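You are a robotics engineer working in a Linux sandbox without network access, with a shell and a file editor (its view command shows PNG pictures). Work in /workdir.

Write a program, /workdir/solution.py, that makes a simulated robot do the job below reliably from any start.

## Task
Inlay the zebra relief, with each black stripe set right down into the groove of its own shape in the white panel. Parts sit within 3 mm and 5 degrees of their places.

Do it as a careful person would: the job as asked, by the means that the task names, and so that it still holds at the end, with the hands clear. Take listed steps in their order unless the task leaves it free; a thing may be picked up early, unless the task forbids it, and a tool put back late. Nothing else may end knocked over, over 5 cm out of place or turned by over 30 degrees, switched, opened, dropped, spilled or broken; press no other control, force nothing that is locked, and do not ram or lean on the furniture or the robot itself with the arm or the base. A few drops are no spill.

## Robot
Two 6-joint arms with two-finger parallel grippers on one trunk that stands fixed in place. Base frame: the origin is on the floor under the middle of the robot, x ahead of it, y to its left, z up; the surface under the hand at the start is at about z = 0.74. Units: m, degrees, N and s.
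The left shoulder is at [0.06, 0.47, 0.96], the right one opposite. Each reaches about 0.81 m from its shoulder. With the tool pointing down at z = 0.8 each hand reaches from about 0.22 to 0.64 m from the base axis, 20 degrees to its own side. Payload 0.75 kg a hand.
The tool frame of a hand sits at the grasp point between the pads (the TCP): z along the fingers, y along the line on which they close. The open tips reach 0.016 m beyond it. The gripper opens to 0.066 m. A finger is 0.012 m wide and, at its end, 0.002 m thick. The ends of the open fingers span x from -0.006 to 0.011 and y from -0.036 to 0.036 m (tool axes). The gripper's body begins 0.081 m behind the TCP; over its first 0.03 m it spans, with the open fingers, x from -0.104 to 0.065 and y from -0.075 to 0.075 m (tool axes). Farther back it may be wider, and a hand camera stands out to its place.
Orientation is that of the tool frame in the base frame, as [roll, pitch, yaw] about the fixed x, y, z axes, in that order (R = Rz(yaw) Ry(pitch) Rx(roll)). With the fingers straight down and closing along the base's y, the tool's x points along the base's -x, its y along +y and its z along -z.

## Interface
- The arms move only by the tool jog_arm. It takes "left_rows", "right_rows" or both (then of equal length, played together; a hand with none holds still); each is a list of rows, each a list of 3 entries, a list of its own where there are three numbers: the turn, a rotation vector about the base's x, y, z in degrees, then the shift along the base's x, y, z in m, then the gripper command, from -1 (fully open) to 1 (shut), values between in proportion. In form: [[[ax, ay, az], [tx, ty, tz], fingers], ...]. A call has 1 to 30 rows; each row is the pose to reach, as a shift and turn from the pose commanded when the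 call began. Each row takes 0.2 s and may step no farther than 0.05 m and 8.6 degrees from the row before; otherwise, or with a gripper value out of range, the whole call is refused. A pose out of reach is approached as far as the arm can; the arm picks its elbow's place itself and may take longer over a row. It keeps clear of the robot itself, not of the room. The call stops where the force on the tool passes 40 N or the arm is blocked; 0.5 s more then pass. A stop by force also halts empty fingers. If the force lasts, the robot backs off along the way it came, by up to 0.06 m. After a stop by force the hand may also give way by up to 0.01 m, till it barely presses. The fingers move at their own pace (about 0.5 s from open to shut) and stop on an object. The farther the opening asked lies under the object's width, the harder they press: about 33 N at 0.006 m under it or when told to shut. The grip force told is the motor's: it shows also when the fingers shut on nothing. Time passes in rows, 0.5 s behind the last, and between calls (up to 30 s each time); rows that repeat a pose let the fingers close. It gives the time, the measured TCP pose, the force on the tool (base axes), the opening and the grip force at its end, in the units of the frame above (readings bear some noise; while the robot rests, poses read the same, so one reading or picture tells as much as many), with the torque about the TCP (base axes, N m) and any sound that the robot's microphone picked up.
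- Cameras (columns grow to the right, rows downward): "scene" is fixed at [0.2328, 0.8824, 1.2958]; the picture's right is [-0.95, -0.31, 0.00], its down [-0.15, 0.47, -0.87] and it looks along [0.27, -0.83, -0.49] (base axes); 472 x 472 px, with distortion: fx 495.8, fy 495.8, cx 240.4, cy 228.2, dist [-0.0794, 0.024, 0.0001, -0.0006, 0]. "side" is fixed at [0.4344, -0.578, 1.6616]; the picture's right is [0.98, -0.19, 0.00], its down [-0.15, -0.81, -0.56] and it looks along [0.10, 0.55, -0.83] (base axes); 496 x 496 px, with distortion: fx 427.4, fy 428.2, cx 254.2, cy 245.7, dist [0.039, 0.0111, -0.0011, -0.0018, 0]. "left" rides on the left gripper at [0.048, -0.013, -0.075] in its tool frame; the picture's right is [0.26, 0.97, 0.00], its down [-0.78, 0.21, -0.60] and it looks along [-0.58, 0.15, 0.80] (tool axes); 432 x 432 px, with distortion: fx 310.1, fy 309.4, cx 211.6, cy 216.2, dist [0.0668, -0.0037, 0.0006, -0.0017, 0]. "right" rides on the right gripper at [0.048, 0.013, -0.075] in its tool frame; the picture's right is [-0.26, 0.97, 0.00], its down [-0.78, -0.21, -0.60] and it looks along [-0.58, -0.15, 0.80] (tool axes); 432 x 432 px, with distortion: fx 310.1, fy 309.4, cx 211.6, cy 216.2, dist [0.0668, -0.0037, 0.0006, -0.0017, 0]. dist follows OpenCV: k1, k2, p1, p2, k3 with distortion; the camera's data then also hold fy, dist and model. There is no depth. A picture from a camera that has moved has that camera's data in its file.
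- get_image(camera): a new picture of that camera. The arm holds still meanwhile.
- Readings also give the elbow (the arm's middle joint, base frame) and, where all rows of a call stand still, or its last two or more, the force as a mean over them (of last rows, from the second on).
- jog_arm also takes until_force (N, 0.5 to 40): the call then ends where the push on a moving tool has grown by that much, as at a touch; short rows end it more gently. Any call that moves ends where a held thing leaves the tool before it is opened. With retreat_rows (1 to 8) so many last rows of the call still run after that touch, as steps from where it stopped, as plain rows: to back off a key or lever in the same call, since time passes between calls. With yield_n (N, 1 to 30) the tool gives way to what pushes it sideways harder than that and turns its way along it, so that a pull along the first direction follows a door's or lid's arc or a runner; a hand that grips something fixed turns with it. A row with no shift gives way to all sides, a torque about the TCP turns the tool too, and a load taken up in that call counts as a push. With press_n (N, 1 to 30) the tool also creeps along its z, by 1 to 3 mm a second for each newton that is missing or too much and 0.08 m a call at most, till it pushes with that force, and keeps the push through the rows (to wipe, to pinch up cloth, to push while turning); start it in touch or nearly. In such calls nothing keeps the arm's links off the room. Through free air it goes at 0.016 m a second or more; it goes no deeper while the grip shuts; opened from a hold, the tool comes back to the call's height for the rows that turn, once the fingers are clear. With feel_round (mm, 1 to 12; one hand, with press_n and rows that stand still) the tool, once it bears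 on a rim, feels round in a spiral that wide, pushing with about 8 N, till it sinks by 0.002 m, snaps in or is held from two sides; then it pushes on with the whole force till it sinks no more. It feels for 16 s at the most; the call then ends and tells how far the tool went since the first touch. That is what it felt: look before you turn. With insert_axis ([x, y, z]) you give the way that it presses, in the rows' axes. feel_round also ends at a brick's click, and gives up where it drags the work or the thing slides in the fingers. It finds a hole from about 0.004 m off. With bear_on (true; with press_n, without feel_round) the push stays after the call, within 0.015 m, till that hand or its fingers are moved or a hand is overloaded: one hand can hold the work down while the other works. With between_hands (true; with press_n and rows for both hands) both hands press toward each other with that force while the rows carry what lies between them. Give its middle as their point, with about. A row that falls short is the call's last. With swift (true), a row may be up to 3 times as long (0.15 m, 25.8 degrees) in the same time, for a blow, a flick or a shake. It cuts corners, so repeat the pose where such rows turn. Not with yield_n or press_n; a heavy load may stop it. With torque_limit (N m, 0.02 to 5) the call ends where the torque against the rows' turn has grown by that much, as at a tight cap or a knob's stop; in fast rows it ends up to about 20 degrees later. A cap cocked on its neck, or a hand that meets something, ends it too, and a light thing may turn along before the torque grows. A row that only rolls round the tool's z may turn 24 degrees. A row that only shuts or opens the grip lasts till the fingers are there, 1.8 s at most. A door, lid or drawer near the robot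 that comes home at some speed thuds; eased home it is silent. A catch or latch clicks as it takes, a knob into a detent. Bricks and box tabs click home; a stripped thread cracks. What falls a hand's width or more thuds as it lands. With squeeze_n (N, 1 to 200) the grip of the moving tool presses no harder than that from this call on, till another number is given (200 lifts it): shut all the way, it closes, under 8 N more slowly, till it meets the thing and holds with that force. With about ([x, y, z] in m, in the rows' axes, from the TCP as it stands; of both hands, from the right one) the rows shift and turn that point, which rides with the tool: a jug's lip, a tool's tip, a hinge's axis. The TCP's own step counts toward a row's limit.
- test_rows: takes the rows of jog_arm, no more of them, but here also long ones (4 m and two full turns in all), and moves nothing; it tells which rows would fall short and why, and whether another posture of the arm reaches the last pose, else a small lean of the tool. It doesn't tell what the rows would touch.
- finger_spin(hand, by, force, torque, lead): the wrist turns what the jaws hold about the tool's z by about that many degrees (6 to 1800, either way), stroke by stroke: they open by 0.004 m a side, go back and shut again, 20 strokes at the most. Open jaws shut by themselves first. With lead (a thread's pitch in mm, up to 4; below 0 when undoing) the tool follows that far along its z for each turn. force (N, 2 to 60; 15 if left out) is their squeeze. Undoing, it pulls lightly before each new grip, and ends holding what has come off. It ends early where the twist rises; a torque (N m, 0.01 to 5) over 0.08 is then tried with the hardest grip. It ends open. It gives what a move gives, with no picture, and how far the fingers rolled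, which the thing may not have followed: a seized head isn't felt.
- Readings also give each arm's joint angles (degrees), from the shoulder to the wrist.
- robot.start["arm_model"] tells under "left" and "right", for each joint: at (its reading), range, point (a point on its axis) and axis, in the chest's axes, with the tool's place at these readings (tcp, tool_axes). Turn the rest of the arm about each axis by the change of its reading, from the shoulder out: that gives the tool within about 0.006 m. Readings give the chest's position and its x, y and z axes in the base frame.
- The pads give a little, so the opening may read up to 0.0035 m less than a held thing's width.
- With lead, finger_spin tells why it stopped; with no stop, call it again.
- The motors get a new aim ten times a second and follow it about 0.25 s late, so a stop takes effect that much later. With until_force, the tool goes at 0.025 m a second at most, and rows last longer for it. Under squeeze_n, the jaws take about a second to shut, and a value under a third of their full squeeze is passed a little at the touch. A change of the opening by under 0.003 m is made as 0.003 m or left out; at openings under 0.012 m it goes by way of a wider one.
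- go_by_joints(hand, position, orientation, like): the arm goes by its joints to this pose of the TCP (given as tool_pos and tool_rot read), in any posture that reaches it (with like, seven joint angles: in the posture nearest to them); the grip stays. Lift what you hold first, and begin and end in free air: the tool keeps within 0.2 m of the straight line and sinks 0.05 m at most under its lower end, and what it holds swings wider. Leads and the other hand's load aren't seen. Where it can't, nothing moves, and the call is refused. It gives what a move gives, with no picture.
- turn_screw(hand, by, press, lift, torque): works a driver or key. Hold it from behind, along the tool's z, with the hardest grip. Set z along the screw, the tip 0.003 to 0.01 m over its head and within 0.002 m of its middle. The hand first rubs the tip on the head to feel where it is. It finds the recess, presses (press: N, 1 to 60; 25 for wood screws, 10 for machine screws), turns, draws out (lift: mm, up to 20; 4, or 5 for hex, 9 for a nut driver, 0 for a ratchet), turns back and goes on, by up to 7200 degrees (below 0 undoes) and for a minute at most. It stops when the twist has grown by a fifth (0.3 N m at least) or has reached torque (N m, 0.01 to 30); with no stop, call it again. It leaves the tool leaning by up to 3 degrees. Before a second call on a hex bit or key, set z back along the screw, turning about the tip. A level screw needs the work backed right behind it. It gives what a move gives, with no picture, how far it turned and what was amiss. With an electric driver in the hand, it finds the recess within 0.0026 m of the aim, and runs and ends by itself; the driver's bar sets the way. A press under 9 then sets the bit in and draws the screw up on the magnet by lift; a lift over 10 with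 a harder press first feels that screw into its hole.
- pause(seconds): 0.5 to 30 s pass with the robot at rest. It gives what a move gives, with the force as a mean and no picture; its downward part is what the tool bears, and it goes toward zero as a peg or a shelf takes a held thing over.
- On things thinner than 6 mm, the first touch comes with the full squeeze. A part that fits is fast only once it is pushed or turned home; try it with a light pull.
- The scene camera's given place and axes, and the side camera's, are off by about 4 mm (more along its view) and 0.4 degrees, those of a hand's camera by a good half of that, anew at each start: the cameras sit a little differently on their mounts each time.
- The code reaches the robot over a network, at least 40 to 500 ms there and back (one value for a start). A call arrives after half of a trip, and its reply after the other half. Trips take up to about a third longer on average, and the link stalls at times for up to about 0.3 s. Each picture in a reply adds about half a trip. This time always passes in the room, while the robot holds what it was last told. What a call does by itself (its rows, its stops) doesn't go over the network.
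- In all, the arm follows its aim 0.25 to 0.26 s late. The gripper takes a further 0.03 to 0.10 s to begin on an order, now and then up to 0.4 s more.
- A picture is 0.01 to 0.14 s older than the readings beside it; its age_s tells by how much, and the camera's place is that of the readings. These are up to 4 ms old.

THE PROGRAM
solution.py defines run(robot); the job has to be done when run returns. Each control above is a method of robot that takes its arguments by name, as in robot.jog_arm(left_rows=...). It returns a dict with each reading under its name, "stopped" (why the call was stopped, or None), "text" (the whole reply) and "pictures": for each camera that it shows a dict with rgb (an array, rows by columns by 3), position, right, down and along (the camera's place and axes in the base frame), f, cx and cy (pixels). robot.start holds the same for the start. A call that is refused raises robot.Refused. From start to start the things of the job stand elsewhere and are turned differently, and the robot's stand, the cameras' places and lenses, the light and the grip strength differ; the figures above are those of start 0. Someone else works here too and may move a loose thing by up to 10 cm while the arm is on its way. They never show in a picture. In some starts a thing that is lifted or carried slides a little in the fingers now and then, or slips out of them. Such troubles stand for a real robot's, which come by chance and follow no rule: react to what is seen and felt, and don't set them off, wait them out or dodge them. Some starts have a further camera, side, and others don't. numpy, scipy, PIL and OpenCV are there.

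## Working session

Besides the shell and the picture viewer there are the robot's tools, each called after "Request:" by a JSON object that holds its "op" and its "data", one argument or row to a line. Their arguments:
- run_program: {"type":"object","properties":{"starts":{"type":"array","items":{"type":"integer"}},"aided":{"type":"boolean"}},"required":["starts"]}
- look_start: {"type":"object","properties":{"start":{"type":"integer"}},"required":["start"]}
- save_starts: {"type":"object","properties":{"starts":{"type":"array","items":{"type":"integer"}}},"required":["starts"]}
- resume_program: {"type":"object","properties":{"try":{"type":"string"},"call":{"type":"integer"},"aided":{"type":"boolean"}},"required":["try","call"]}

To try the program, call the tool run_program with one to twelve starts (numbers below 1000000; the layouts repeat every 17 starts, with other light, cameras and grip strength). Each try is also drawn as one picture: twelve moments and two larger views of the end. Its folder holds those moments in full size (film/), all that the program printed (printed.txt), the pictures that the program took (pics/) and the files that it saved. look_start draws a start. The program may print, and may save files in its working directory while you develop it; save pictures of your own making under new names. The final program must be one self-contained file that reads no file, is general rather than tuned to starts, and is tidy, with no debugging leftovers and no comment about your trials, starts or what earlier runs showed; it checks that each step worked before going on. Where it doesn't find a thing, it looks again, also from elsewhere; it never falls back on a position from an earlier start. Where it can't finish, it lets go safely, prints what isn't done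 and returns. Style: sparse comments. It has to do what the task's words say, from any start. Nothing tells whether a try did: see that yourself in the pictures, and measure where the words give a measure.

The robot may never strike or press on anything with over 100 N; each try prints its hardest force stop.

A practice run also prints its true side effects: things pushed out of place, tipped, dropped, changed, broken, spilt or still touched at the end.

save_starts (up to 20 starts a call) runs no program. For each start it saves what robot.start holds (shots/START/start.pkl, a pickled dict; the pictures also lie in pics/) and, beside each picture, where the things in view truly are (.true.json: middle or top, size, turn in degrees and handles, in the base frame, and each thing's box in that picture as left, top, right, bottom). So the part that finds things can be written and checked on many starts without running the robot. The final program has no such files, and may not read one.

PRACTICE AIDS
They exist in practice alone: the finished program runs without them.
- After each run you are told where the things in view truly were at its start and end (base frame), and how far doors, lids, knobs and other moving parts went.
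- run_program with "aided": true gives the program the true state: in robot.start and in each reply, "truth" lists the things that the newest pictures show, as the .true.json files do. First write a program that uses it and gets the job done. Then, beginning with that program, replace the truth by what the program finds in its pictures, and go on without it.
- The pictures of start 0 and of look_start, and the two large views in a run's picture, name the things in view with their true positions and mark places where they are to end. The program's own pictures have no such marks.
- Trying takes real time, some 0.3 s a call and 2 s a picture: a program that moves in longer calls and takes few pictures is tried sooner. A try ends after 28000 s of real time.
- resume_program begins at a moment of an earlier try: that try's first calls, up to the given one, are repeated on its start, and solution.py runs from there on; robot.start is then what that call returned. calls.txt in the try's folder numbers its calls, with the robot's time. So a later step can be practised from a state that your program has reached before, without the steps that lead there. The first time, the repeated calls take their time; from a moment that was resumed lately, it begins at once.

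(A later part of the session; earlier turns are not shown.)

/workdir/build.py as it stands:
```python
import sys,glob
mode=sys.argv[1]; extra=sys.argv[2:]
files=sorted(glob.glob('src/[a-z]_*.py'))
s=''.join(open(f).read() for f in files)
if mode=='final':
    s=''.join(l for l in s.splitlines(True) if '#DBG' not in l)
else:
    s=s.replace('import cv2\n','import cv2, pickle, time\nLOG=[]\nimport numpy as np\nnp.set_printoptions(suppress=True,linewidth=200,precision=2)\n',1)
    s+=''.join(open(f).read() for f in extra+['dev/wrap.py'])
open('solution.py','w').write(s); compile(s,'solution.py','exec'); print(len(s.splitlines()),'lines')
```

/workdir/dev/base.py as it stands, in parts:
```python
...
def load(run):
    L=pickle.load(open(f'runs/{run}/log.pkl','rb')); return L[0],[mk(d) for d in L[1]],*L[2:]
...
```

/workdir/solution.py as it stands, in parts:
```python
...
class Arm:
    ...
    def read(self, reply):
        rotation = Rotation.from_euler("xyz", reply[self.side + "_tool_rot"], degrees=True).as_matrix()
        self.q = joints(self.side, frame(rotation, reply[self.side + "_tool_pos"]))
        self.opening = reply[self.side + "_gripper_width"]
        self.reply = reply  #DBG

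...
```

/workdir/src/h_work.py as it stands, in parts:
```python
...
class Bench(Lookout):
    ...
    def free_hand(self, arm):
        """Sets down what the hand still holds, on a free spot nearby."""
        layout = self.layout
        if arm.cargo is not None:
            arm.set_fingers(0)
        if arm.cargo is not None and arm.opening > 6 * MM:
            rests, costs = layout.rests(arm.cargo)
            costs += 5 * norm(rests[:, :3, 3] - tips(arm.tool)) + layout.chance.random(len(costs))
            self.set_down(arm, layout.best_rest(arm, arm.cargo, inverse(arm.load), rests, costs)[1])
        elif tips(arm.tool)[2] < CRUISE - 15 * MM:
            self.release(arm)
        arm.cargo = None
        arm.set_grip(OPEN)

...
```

```bash
cd /workdir; ls runs | tail -8; ls runs/033* | head -30; cat dev/fa3.py; cat dev/x10.py; cat dev/wrap.py
```

```text
032_start130
033_start141
033_start143
033_start144
033_start146
033_start148
033_start150
033_start152
runs/033_start141:
calls.txt
film
film.png
log.pkl
pics
printed.txt
solution.py

runs/033_start143:
calls.txt
film
film.png
log.pkl
pics
printed.txt
solution.py

runs/033_start144:
calls.txt
film
film.png
log.pkl
pics
printed.txt
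solution.py

runs/033_start146:
calls.txt
film
import pickle,sys,glob,numpy as np
for f in sorted(glob.glob(f'runs/{sys.argv[1]}_*/log.pkl')):
    N=pickle.load(open(f,'rb'))[2]
    print('==',f); line=''
    for t,v,k,*a in N:
        if k=='job' and a[1]=='SPOIL': print(line); line=f'{t:.0f}s #{a[0]}:'
        elif k=='job': line+=f' job{a[0]}'
        elif k=='fallen': line+=f' t{np.degrees(np.arccos(np.clip(a[1][2][2,2],-1,1))):.0f}(q{a[1][0]:.2f} n{a[1][1]} z{a[1][2][2,3]:.3f})' if a[1] else ' none'
        elif k=='handover': line+=f' HANDOVER[apart {a[1]:.0f}]'
        elif k=='take': line+=f' take{np.round(a[0],1)}'
        elif k=='took': line+=f' took {a[0]:.1f}/{a[1]:.1f}'
        elif k=='trouble': line+=f' !{a[1][:44]}'
        elif k=='STOP': line+=f' STOP{str(a)[:300]}' if 'left the tool' not in str(a) else ''
        elif k=='found' and line: line+=' SURVEY'
        elif k=='result': line+=f' => {a[1]} {a[2]}'
    print(line)

def experiment(robot):
    b = Bench(robot); b.begin(); L = b.layout
    b.draw_near()
    seed = int(abs(robot.start['left_tool_pos'][0]) * 1e4); rng = np.random.default_rng(seed)
    order = list(rng.permutation([3, 4, 1, 5, 0, 11, 8, 2, 9, 3, 4, 1, 5, 7, 6]))[:11]
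    for index in order:
        index = int(index); L.failures.clear()
        if index not in L.places or L.astray(index): continue
        plain = LEVEL_GRASPS[index]
        jobs = []
        for arm in b.arms:
            c = L.grasp_costs(arm, index, L.places[index], plain); k = c.argmin()
            jobs.append(Job(c[k], index, arm, plain.holds[k], plain.widths[k], None))
        job = cheapest(jobs); arm = job.arm
        if job.cost > 15: continue
        note('job', index, 'SPOIL', 0, np.zeros(3), None, None)
        try:
            b.pick(job)
            rests, costs = L.rests(index); best = None; hold = inverse(arm.load)
            for way in (1, -1):
                pose = twist(np.r_[unit(STRIPES[index].chord) * way * rng.uniform(50, 62) * DEG, 0, 0, 0])
                pose = raised(pose, rng.uniform(0.04, 0.06) - apply(pose @ hold, BODY)[:, 2].min())
                tools = rests @ pose @ hold
                c = 3 * costs + 99 * ((tools @ shift(z=-HAND))[:, 0, 3] < .3) + L.effort(arm, tools) + L.effort(arm, frame(p=sweep(tools) * .06) @ tools) + 3 * rng.random(len(costs)) + 30 * np.maximum(rests[:, 0, 3] - 0.5, 0)
                if best is None or c.min() < best[0]: best = c.min(), tools[c.argmin()]
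            if not best[0] < 60: raise Trouble('no topple')
            goal = best[1]; way = sweep(goal)
            arm.travel(shift(*-way * 0.03) @ goal)
            arm.cargo = None; arm.set_grip(OPEN)
            arm.follow([shift(*way * d) @ goal for d in (0.0, 0.03, 0.05)], shut_rows=int(rng.integers(0, 2)))
            note('dropped', index)
            b.search(arm, index, tips(goal))
        except Trouble as t:
            note('trouble', index, str(t)); p = tips(arm.tool); b.let_go()
            if index not in L.poses(): b.search(arm, index, p)
        if index not in L.places: b.survey()
        b.clear_away()
        if index not in L.places: b.survey(); b.clear_away()
        note('result', index, 'lost' if index not in L.places else 'ASTRAY' if L.astray(index) else 'ok', L.failures[index])


def squash(i):
    if i >= 0 and not isinstance(VIEWS[i], dict):
        v = VIEWS[i]
        VIEWS[i] = dict(v.__dict__, dulled={}, rgb=cv2.imencode('.png', v.rgb)[1], hand=cv2.imencode('.png', v.hand.astype(np.uint8))[1])


_run = globals().get('experiment', run)
def run(robot):
    try: _run(robot)
    except Exception: import traceback; traceback.print_exc(file=__import__('sys').stdout)
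    import resource; note('rss', resource.getrusage(resource.RUSAGE_SELF).ru_maxrss // 1024)
    for i in range(len(VIEWS)): squash(i)
    pickle.dump((None, VIEWS, NOTES, MOVES), open('log.pkl', 'wb'))
```

```bash
cd /workdir; python dev/fa3.py 033 2>&1 | sed -n '/start152/,$p' | cut -c1-600; cat runs/033_start152/printed.txt | head -30; python - <<'E'
import pickle,numpy as np
np.set_printoptions(suppress=True,linewidth=200,precision=3)
_,V,N,M=pickle.load(open('runs/033_start152/log.pkl','rb'))
for t,v,k,*a in N:
    if k in('handover','take','took','set_down','STOP','trouble','dropped','result'): print(round(t,1),v,k,a)
E
```

```text
== runs/033_start152/log.pkl
 job10
172s #1: !the fingers didn't get hold of stripe 1 t1(q0.88 n367 z0.741) => ok 0
196s #8: t175(q0.66 n382 z0.758) t177(q0.73 n395 z0.757) job8 HANDOVER[apart 37] take[-0.1  0.8 -0.1] took 13.2/13.4 => ok 0
318s #3: t0(q0.83 n372 z0.741) => ok 0
363s #0: t91(q0.72 n167 z0.750) t89(q0.75 n179 z0.750) job0 t3(q0.80 n210 z0.740) => ok 0
451s #2: t180(q0.77 n295 z0.757) t180(q0.66 n252 z0.757) job2 HANDOVER[apart 37] take[-4.1 -0.1  2. ] took 11.4/11.4 => ok 0
574s #9: t91(q0.74 n262 z0.750) t90(q0.81 n282 z0.750) job9 t1(q0.78 n265 z0.740) => ok 0
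685s #3: t131(q0.63 n146 z0.762) t16(q0.35 n29 z0.737) SURVEY t123(q0.35 n64 z0.759) t12(q0.46 n112 z0.737) SURVEY t123(q0.35 n67 z0.758) t99(q0.48 n194 z0.758) => lost 0
941s #7: t1(q0.93 n221 z0.741) => ok 0
975s #4: !the right arm was stopped: stopped in row 5  t0(q0.94 n472 z0.740) => ok 0
1008s #5: t179(q0.71 n229 z0.757) t177(q0.67 n220 z0.757) job5 HANDOVER[apart 34] take[-4.2 -3.1  1.9] took 11.1/11.0 t24(q0.70 n62 z0.746) t30(q0.86 n107 z0.743) => ASTRAY 1
1129s #1: t178(q0.76 n348 z0.758) t179(q0.78 n324 z0.758) job1 HANDOVER[apart 38] take[-1.6 -0.1  0.3] took 14.4/14.2 => ok 0
138.8 25 set_down [10, array([ 0.001, -0.   ,  0.   ])]
184.0 28 trouble [1, "the fingers didn't get hold of stripe 1"]
196.1 31 result [1, 'ok', 0]
222.3 32 dropped [8]
272.9 38 handover [np.float64(11.475574046135714), np.float64(37.214137153599935), array([ 75., -72.,   0.]), array([-106.208,  -66.039,    3.711])]
291.9 38 take [array([-0.083,  0.82 , -0.15 ])]
293.1 38 took [13.2, np.float64(13.386363636363637), array([-0.049,  1.243,  0.205]), [-7.0, -10.8, 5.3]]
315.3 38 set_down [8, array([ 0.004, -0.002, -0.001])]
318.3 38 result [8, 'ok', 0]
347.8 39 dropped [3]
362.8 42 result [3, 'ok', 0]
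383.1 43 dropped [0]
436.2 49 set_down [0, array([ 0.002,  0.001, -0.001])]
450.8 52 result [0, 'ok', 0]
486.0 53 dropped [2]
528.8 59 handover [np.float64(11.486781010613512), np.float64(36.63440393971038), array([-105.,  -72.,  -20.]), array([ 80.194, -64.919,   3.775])]
546.1 59 take [array([-4.051, -0.066,  1.951])]
547.3 59 took [11.4, np.float64(11.392857142857142), array([-4.5  , -0.152,  2.012]), [-7.1, 8.7, 3.7]]
570.0 59 set_down [2, array([0.004, 0.   , 0.002])]
573.9 59 result [2, 'ok', 0]
594.4 60 dropped [9]
665.3 66 set_down [9, array([ 0.003, -0.   ,  0.001])]
685.4 69 result [9, 'ok', 0]
711.7 70 dropped [3]
940.6 116 result [3, 'lost', 0]
960.0 117 dropped [7]
975.4 120 result [7, 'ok', 0]
991.3 121 STOP ['stopped in row 5 (right hand): the held thing left the tool; the commanded pose is now the measured one', []]
991.3 121 trouble [4, 'the right arm was stopped: stopped in row 5 (right hand): the held thing left the tool; the commanded pose is now the measured one']
1008.0 124 result [4, 'ok', 0]
1029.8 125 dropped [5]
1072.3 131 handover [np.float64(12.19688469511212), np.float64(33.68717379352228), array([-75., -60.,  40.]), array([ 74.471, -72.601,  23.063])]
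1089.4 131 take [array([-4.174, -3.116,  1.916])]
1090.5 131 took [11.1, np.float64(11.042), array([-4.101, -2.048,  4.058]), [-11.2, 8.1, 3.9]]
1129.3 137 result [5, 'ASTRAY', 1]
1155.6 138 dropped [1]
1202.0 144 handover [np.float64(11.842515478873054), np.float64(37.53562498041062), array([ 90., -60.,  40.]), array([-108.148,  -70.624,   -5.32 ])]
1223.1 144 take [array([-1.58 , -0.143,  0.288])]
1224.2 144 took [14.399999999999999, np.float64(14.188749999999999), array([-1.741,  1.851,  1.288]), [-3.2, -7.9, 6.4]]
1247.8 144 set_down [1, array([ 0.001,  0.   , -0.   ])]
1250.9 144 result [1, 'ok', 0]
```

```bash
cd /workdir; awk '{print}' runs/033_start152/calls.txt | grep -n -E " 10(7|8|9)[0-9]\.| 11(0|1)[0-9]\." | cut -c1-260 | head -50; ls runs/033_start152/film
```

```text
447:447 1070.6 s jog_arm
448:448 1072.3 s jog_arm
449:449 1076.9 s jog_arm
450:450 1081.0 s jog_arm
451:451 1085.9 s jog_arm
452:452 1087.7 s jog_arm
453:453 1089.4 s jog_arm
454:454 1090.5 s jog_arm
455:455 1091.6 s jog_arm
456:456 1094.0 s jog_arm
457:457 1098.1 s jog_arm
458:458 1102.8 s jog_arm
459:459 1103.8 s jog_arm
460:460 1104.9 s jog_arm
461:461 1107.7 s jog_arm
462:462 1107.9 s get_image
463:463 1110.5 s jog_arm
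464:464 1110.8 s get_image
465:465 1115.2 s jog_arm
466:466 1115.4 s get_image
00_0s.png
01_35s.png
02_81s.png
03_131s.png
04_187s.png
05_283s.png
06_395s.png
07_551s.png
08_758s.png
09_915s.png
10_1072s.png
11_1251s.png
```

```bash
cd /workdir; python - <<'E'
import pickle,numpy as np,sys
sys.argv=['x']
np.set_printoptions(suppress=True,linewidth=200,precision=3)
src=open('runs/033_start152/solution.py').read()
G={}; exec(compile(src,'s','exec'),G)
_,V,N,M=pickle.load(open('runs/033_start152/log.pkl','rb'))
out=[]
for side,touch,before,aim,aims,q,t in M:
    if 1076<t<1108:
        T=G['forward'](side,q); print(t,side,touch,len(aims),T[:3,3],np.degrees(q))
        origin=G['forward'](side,aim)
        rows=[[G['Rotation'].from_matrix(T[:3,:3]@origin[:3,:3].T).as_rotvec(degrees=True).tolist(),(T-origin)[:3,3].tolist()] for T in G['forward'](side,aims)]
        out.append((t,side,rows))
pickle.dump(out,open('dev/replay152.pkl','wb'))
E
```

```text
1076.9 right False 18 [ 0.3  -0.43  0.98] [  8.42 -20.16 126.3    2.25  72.34   5.44]
1081.0 right False 17 [ 0.36 -0.03  0.9 ] [ 42.66  25.21 113.61 115.1   40.65  -6.45]
1085.9 left False 21 [0.38 0.06 0.94] [31.08 32.66 95.76 83.75 71.31 77.33]
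1087.7 left False 5 [0.37 0.03 0.93] [34.52 34.43 94.04 85.18 68.63 78.72]
1089.4 left False 5 [0.36 0.01 0.92] [36.91 35.93 92.46 86.48 66.86 79.18]
1090.5 left True 1 [0.36 0.01 0.92] [37.2  35.92 92.42 86.47 66.68 79.33]
1091.6 right True 1 [ 0.36 -0.03  0.9 ] [ 42.81  25.5  113.29 115.5   40.45  -6.73]
1094.0 right False 8 [ 0.36 -0.08  0.92] [ 37.88  18.29 121.18 111.2   43.54  -6.13]
1098.1 right False 17 [ 0.3  -0.43  0.98] [  8.38 -20.53 126.9    2.05  72.13   5.56]
1102.8 left False 20 [0.3  0.41 0.97] [ 13.44 -19.7  126.94   0.19  70.96  13.57]
1103.8 left True 1 [0.3  0.41 0.97] [ 13.41 -19.67 126.93   0.22  71.04  13.53]
1104.9 left False 2 [0.3  0.41 0.98] [ 12.92 -20.25 126.95   0.1   71.44  12.48]
1107.7 right False 10 [ 0.26 -0.35  0.93] [ 29.2  -18.35 134.46   2.04  62.8   75.5 ]
```

View /workdir/runs/033_start152/film/10_1072s.png

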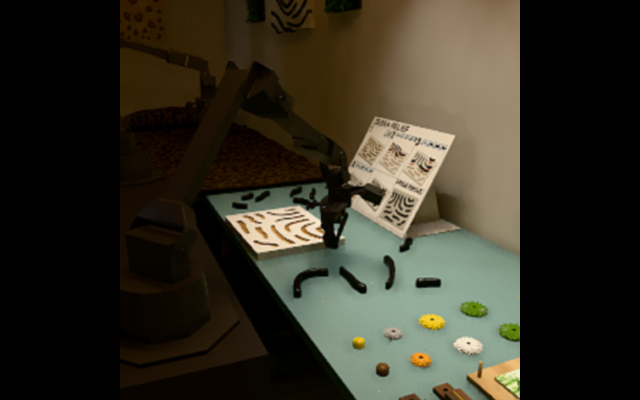

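```bash
cd /workdir; python - <<'E'
import pickle
out=pickle.load(open('dev/replay152.pkl','rb'))
steps=[]
for t,side,rows in out:
    if 1091<t<1104:
        g={1091.6:1-(11+12)/33,1094.0:1-23/33,1098.1:1-23/33}.get(round(t,1),1.0)
        steps.append((side,[[r[0],r[1],g] for r in rows]))
open('solution.py','w').write(f'''
STEPS={steps!r}
def run(robot):
    def show(r): print(r["time_s"], r["left_gripper_width"], r["right_gripper_width"], r["left_gripper_force"], r["stopped"], [l for l in r["text"].split("\\n") if "sound" in l], [(x.get("name"),x.get("middle")) for x in r.get("truth",[]) if "5" in str(x.get("name"))][:3])
    show(robot.start)
    for c in ("left","right","scene"): show(robot.get_image(camera=c))
    for side,rows in STEPS:
        show(robot.jog_arm(**{{side+"_rows":rows}}))
        for c in ("left",): show(robot.get_image(camera=c))
''')
E
head -3 runs/033_start152/calls.txt
```

```text
1 0.1 s get_image
2 4.4 s jog_arm
3 7.5 s jog_arm
```

Request:
{"op": "resume_program", "data": {
  "try": "033_start152",
  "call": 454,
  "aided": true
}}

```text
start 152: the program crashed; ended at 1091 s after 1 calls; force stops 0; side effects: zb stripe4 on the floor; zb stripe6 is still touched; picture: runs/034_start152/film.png
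truly, at the start (base frame, m): zebra stripe middle [0.651, 0.27, 0.749], turned -5.0 degrees; zebra stripe middle [0.491, 0.279, 0.749], turned 17.0 degrees; zebra stripe middle [0.647, -0.254, 0.749], turned 14.0 degrees; zebra stripe middle [0.677, 0.413, 0.749], turned -42.0 degrees; zebra stripe middle [0.357, -0.236, 0.749], turned -131.0 degrees; zebra stripe middle [0.51, -0.166, 0.749], turned 121.0 degrees; zebra stripe middle [0.596, -0.369, 0.749], turned 141.0 degrees; zebra stripe middle [0.439, 0.275, 0.749], turned 78.0 degrees; zebra stripe middle [0.369, 0.339, 0.749], turned 70.0 degrees; zebra stripe middle [0.558, 0.402, 0.749], turned 65.0 degrees; zebra stripe middle [0.376, -0.064, 0.749], turned -66.0 degrees; zebra stripe middle [0.67, -0.164, 0.749], turned 0.0 degrees; zebra stripe middle [0.455, -0.288, 0.749], turned 94.0 degrees; grooved panel middle [0.542, 0.055, 0.751], turned -90.0 degrees
truly, at the end (base frame, m): zebra stripe middle [0.419, 0.409, 0.749], turned -60.0 degrees; zebra stripe middle [0.557, 0.268, 0.749], turned 30.0 degrees; zebra stripe middle [0.632, 0.356, 0.749], turned 149.0 degrees; zebra stripe middle [0.198, 0.138, 0.031], turned -151.0 degrees; zebra stripe middle [0.368, -0.261, 0.749], turned -129.0 degrees; zebra stripe middle [0.358, 0.014, 0.908], turned 83.0 degrees; zebra stripe middle [0.596, -0.369, 0.749], turned 141.0 degrees; zebra stripe middle [0.371, 0.324, 0.749], turned 134.0 degrees; zebra stripe middle [0.551, -0.285, 0.749], turned 60.0 degrees; zebra stripe middle [0.587, 0.403, 0.749], turned -149.0 degrees; zebra stripe middle [0.467, 0.395, 0.749], turned -129.0 degrees; zebra stripe middle [0.67, -0.164, 0.749], turned 0.0 degrees; zebra stripe middle [0.455, -0.288, 0.749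], turned 94.0 degrees; grooved panel middle [0.416, 0.055, 0.751], turned -88.0 degrees; zebra leaflet middle [0.784, 0.095, 0.873], turned -89.0 degrees
1090.5 0.0111 0.015 32.6 None [] []
Traceback (most recent call last):
  File "solution.py", line 6, in run
    for c in ("left","right","scene"): show(robot.get_image(camera=c))
                                       ~~~~^^^^^^^^^^^^^^^^^^^^^^^^^^^
  File "solution.py", line 4, in show
    def show(r): print(r["time_s"], r["left_gripper_width"], r["right_gripper_width"], r["left_gripper_force"], r["stopped"], [l for l in r["text"].split("\n") if "sound" in l], [(x.get("name"),x.get("middle")) for x in r.get("truth",[]) if "5" in str(x.get("name"))][:3])
                       ~^^^^^^^^^^
KeyError: 'time_s'
```

```bash
cd /workdir; python - <<'E'
import pickle
out=pickle.load(open('dev/replay152.pkl','rb'))
steps=[]
for t,side,rows in out:
    if 1091<t<1104:
        g={1091.6:1-(15+12)/33,1094.0:1-27/33,1098.1:1-27/33}.get(round(t,1),1.0)
        steps.append((side,[[r[0],r[1],g] for r in rows]))
open('solution.py','w').write(f'''
STEPS={steps!r}
def run(robot):
    def show(r): print(r.get("time_s"), r.get("left_gripper_width"), r.get("right_gripper_width"), r.get("left_gripper_force"), r.get("stopped"), [l for l in r.get("text","").split("\\n") if "sound" in l], [x.get("middle") for x in (r.get("truth") or []) if isinstance(x,dict) and x.get("middle") and x["middle"][2]>0.78])
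    show(robot.start)
    for c in ("left","right","scene"): show(robot.get_image(camera=c))
    for side,rows in STEPS:
        show(robot.jog_arm(**{{side+"_rows":rows}}))
        for c in ("left",): show(robot.get_image(camera=c))
''')
E
```

```text
(no output)
```

Request:
{"op": "resume_program", "data": {
  "try": "033_start152",
  "call": 454,
  "aided": true
}}

```text
start 152: the program ran to its end; ended at 1106 s after 13 calls; force stops 0; side effects: zb stripe4 on the floor; zb stripe6 is still touched; picture: runs/035_start152/film.png
truly, at the start (base frame, m): zebra stripe middle [0.651, 0.27, 0.749], turned -5.0 degrees; zebra stripe middle [0.491, 0.279, 0.749], turned 17.0 degrees; zebra stripe middle [0.647, -0.254, 0.749], turned 14.0 degrees; zebra stripe middle [0.677, 0.413, 0.749], turned -42.0 degrees; zebra stripe middle [0.357, -0.236, 0.749], turned -131.0 degrees; zebra stripe middle [0.51, -0.166, 0.749], turned 121.0 degrees; zebra stripe middle [0.596, -0.369, 0.749], turned 141.0 degrees; zebra stripe middle [0.439, 0.275, 0.749], turned 78.0 degrees; zebra stripe middle [0.369, 0.339, 0.749], turned 70.0 degrees; zebra stripe middle [0.558, 0.402, 0.749], turned 65.0 degrees; zebra stripe middle [0.376, -0.064, 0.749], turned -66.0 degrees; zebra stripe middle [0.67, -0.164, 0.749], turned 0.0 degrees; zebra stripe middle [0.455, -0.288, 0.749], turned 94.0 degrees; grooved panel middle [0.542, 0.055, 0.751], turned -90.0 degrees
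truly, at the end (base frame, m): zebra stripe middle [0.419, 0.409, 0.749], turned -60.0 degrees; zebra stripe middle [0.557, 0.268, 0.749], turned 30.0 degrees; zebra stripe middle [0.632, 0.356, 0.749], turned 149.0 degrees; zebra stripe middle [0.368, -0.261, 0.749], turned -129.0 degrees; zebra stripe middle [0.325, 0.408, 0.97], turned 133.0 degrees; zebra stripe middle [0.596, -0.369, 0.749], turned 141.0 degrees; zebra stripe middle [0.371, 0.324, 0.749], turned 134.0 degrees; zebra stripe middle [0.551, -0.285, 0.749], turned 60.0 degrees; zebra stripe middle [0.587, 0.403, 0.749], turned -149.0 degrees; zebra stripe middle [0.467, 0.395, 0.749], turned -129.0 degrees; zebra stripe middle [0.67, -0.164, 0.749], turned 0.0 degrees; zebra stripe middle [0.455, -0.288, 0.749], turned 94.0 degrees; flower heart middle [0.362, -0.505, 0.747], turned -90.0 degrees; small petal ring middle [0.432, -0.5, 0.744], turned -90.0 degrees; flower heart middle [0.362, -0.585, 0.747], turned -90.0 degrees; small petal ring middle [0.432, -0.585, 0.744], turned -90.0 degrees
1090.5 0.0111 0.015 32.6 None [] []
None None None None None [] []
None None None None None [] []
None None None None None [] []
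1092.5 0.0054 0.027 32.6 None [] []
None None None None None [] []
1095.1 0.0054 0.027 33.4 None [] []
None None None None None [] []
1099.6 0.0054 0.027 32.9 None [] []
None None None None None [] []
1104.6 0.0054 0.027 33.0 None [] []
None None None None None [] []
1105.8 0.0054 0.027 33.1 None [] []
None None None None None [] []
```

```bash
cd /workdir; ls runs/035_start152/pics; python - <<'E'
from PIL import Image
import glob
fs=sorted(glob.glob('runs/035_start152/pics/*.png'))
fs=[f for f in fs if 'scene' not in f][:6]
im=Image.new('RGB',(432*3,432*2))
for i,f in enumerate(fs): im.paste(Image.open(f).convert('RGB').resize((432,432)).point(lambda v:min(255,int(255*(v/255)**0.6))),(432*(i%3),432*(i//3)))
im.save('view/ho.png'); print(fs)
E
```

```text
508_left.json
508_left.png
509_right.json
509_right.png
510_scene.json
510_scene.png
512_left.json
512_left.png
514_left.json
514_left.png
516_left.json
516_left.png
518_left.json
518_left.png
520_left.json
520_left.png
['runs/035_start152/pics/508_left.png', 'runs/035_start152/pics/509_right.png', 'runs/035_start152/pics/512_left.png', 'runs/035_start152/pics/514_left.png', 'runs/035_start152/pics/516_left.png', 'runs/035_start152/pics/518_left.png']
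```

View /workdir/view/ho.png

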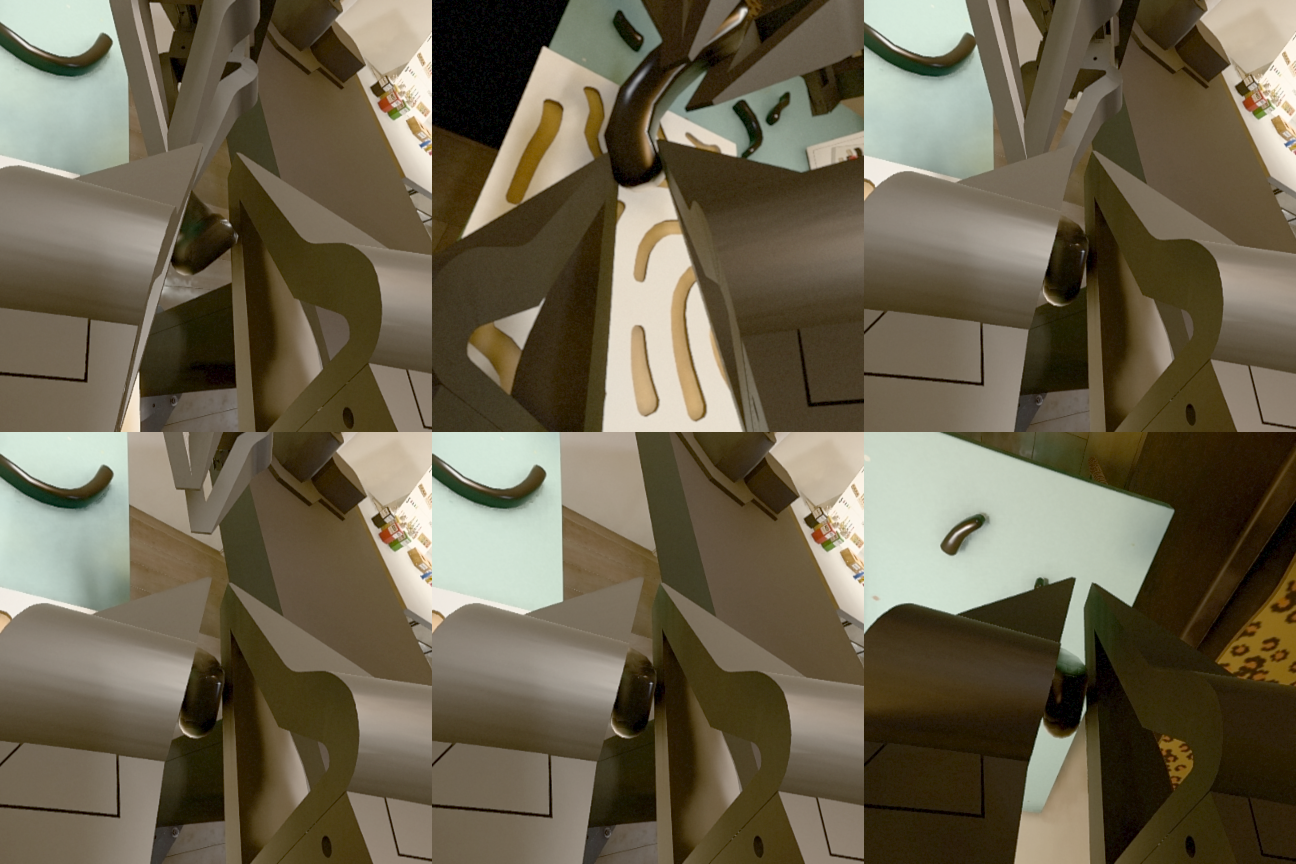

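```bash
cd /workdir; python - <<'E'
import pickle,glob,numpy as np
o=[]
for f in sorted(glob.glob('runs/0[23]*_*/log.pkl')):
    try: N=pickle.load(open(f,'rb'))[2]
    except Exception as e: continue
    for t,v,k,*a in N:
        if k=='shut' and abs(a[1]-a[2])>0.003: o.append((f[5:-8],round(a[1]*1e3,1),round(a[2]*1e3,1)))
        if k=='took' and abs(a[0]-a[1])>3: o.append((f[5:-8],'took',a[0],a[1]))
print(o)
E
python dev/fa3.py 033 | sed -n '/start146/,/start150/p' | cut -c1-700
```

```text
[('022_start211', 0.0, np.float64(10.7)), ('023_start214', 0.0, np.float64(13.8)), ('023_start214', 0.0, np.float64(18.0)), ('024_start243', 0.0, np.float64(13.8)), ('031_start120', 'took', 0.0, np.float64(14.725999999999999)), ('032_start120', 0.0, np.float64(12.3)), ('032_start121', 'took', 16.0, np.float64(9.967500000000001)), ('032_start124', 0.0, np.float64(18.0)), ('032_start127', 0.0, np.float64(18.0)), ('032_start127', 0.0, np.float64(12.8)), ('033_start148', 0.0, np.float64(13.0)), ('033_start152', 0.0, np.float64(12.7))]
== runs/033_start146/log.pkl

147s #1: t178(q0.72 n277 z0.757) t146(q0.52 n67 z0.775) job1 HANDOVER[apart 38] take[-0.1  0.4 -1.2] took 14.4/14.2 => ok 0
267s #4: t0(q0.78 n338 z0.740) => ok 0
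314s #8: t144(q0.69 n128 z0.760) t177(q0.81 n166 z0.757) SURVEY t138(q0.78 n154 z0.765) t157(q0.68 n105 z0.758) SURVEY t143(q0.77 n148 z0.769) t180(q0.78 n189 z0.757) => lost 0
584s #6: t123(q0.83 n212 z0.754) t113(q0.71 n197 z0.753) job6 t88(q0.82 n184 z0.748) t89(q0.75 n187 z0.748) job6 t88(q0.80 n171 z0.748) t94(q0.70 n175 z0.749) job6 t1(q0.89 n213 z0.741) => ok 2
795s #3: t160(q0.47 n54 z0.756) SURVEY t136(q0.84 n149 z0.764) t11(q0.46 n118 z0.739) t159(q0.40 n92 z0.753) SURVEY t41(q0.82 n146 z0.759) t178(q0.64 n153 z0.757) t23(q0.38 n88 z0.773) => lost 0
1093s #5: t80(q0.78 n163 z0.752) t90(q0.72 n177 z0.753) job5 t1(q0.90 n268 z0.740) => ok 0
1190s #9: t178(q0.71 n247 z0.757) t167(q0.53 n218 z0.758) job9 HANDOVER[apart 40] take[ 1.4  1.8 -0.1] took 10.2/10.7 => ok 0
1301s #11: t1(q0.88 n277 z0.740) => ok 0
1338s #2: t0(q0.91 n321 z0.740) => ok 0
1376s #4: t0(q0.88 n469 z0.740) => ok 0
== runs/033_start148/log.pkl

128s #9: t85(q0.74 n279 z0.749) t87(q0.77 n296 z0.749) job9 t1(q0.84 n287 z0.741) => ok 0
204s #11: t83(q0.73 n251 z0.748) t90(q0.81 n258 z0.749) job11 t1(q0.93 n272 z0.740) => ok 0
300s #0: t2(q0.80 n191 z0.740) => ok 0
343s #5: t90(q0.78 n253 z0.752) t91(q0.77 n247 z0.752) job5 t1(q0.89 n272 z0.740) => ok 0
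423s #3: t177(q0.61 n295 z0.757) t179(q0.74 n343 z0.757) job3 HANDOVER[apart 59] take[-0.5 -0.8  0.4] took 13.9/12.0 => ok 0
532s #4: t1(q0.84 n463 z0.740) => ok 0
561s #1: t1(q0.76 n298 z0.741) => ok 0
608s #3: STOP[None, ['right hand out of reach, approached as far as the arm can: row 27 (row 27: joint 5 at its end (1 is at the shoulder); short by 0.004 m and 4.0 degrees)']] STOP[None, ['right hand out of reach, approached as far as the arm can: row 2 (row 2: joint 5 at its end (1 is at the shoulder); short by 0.004 m and 6.0 degrees)']] !the right arm was stopped: out of reach => ok 0
646s #6: !the fingers didn't get hold of stripe 6 t1(q0.90 n235 z0.739) => ok 0
678s #7: t60(q0.51 n140 z0.745) t73(q0.57 n142 z0.746) => ASTRAY 0
732s #1: t178(q0.71 n255 z0.757) t178(q0.68 n233 z0.757) job1 HANDOVER[apart 37] take[-6.2  0.3  1.1] took 13.9/14.2 => ok 0
== runs/033_start150/log.pkl
```

```bash
cd /workdir; sed -i 's/if arm.cargo is not None and arm.opening > 6 \* MM:/if arm.cargo is not None and arm.opening > 2 * MM:/' src/h_work.py; grep -n "arm.opening > " src/h_work.py; python build.py final; awk 'length>120{print FILENAME": "FNR": "length}' solution.py; grep -n -E "note\(|DBG|pickle|open\(|VIEWS|QUALITY|truth" solution.py; python -m pyflakes solution.py 2>/dev/null; grep -n "#" solution.py
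```

```text
181:        if arm.cargo is not None and arm.opening > 2 * MM:
1606 lines
22:# ---------------------------------------------------------------- geometry
100:# ---------------------------------------------------------------- the kit
102:# Centre lines of the grooves (x, y in mm from the middle of the panel's top), wide end first.
261:# ---------------------------------------------------------------- vision
263:BLEED = 0.2  # pixels by which blur lets the light eat into black edges, until it is measured
570:# ---------------------------------------------------------------- arms
857:# ---------------------------------------------------------------- planning
899:        off_centre = norm(middle) - 16 * MM * from_below(self.holds)  # leaves room for the other hand
1080:# ---------------------------------------------------------------- looking
1082:# Ways for the left arm to look, mirrored for the right one: distance, yaw, lean and tilt; x, y, distance, yaw, lean.
1295:# ---------------------------------------------------------------- working
1297:GROUPS = ({0, 1, 2, 3, 4}, {5, 6, 7, 8}, {9, 10, 11, 12})  # in the leaflet's order
```

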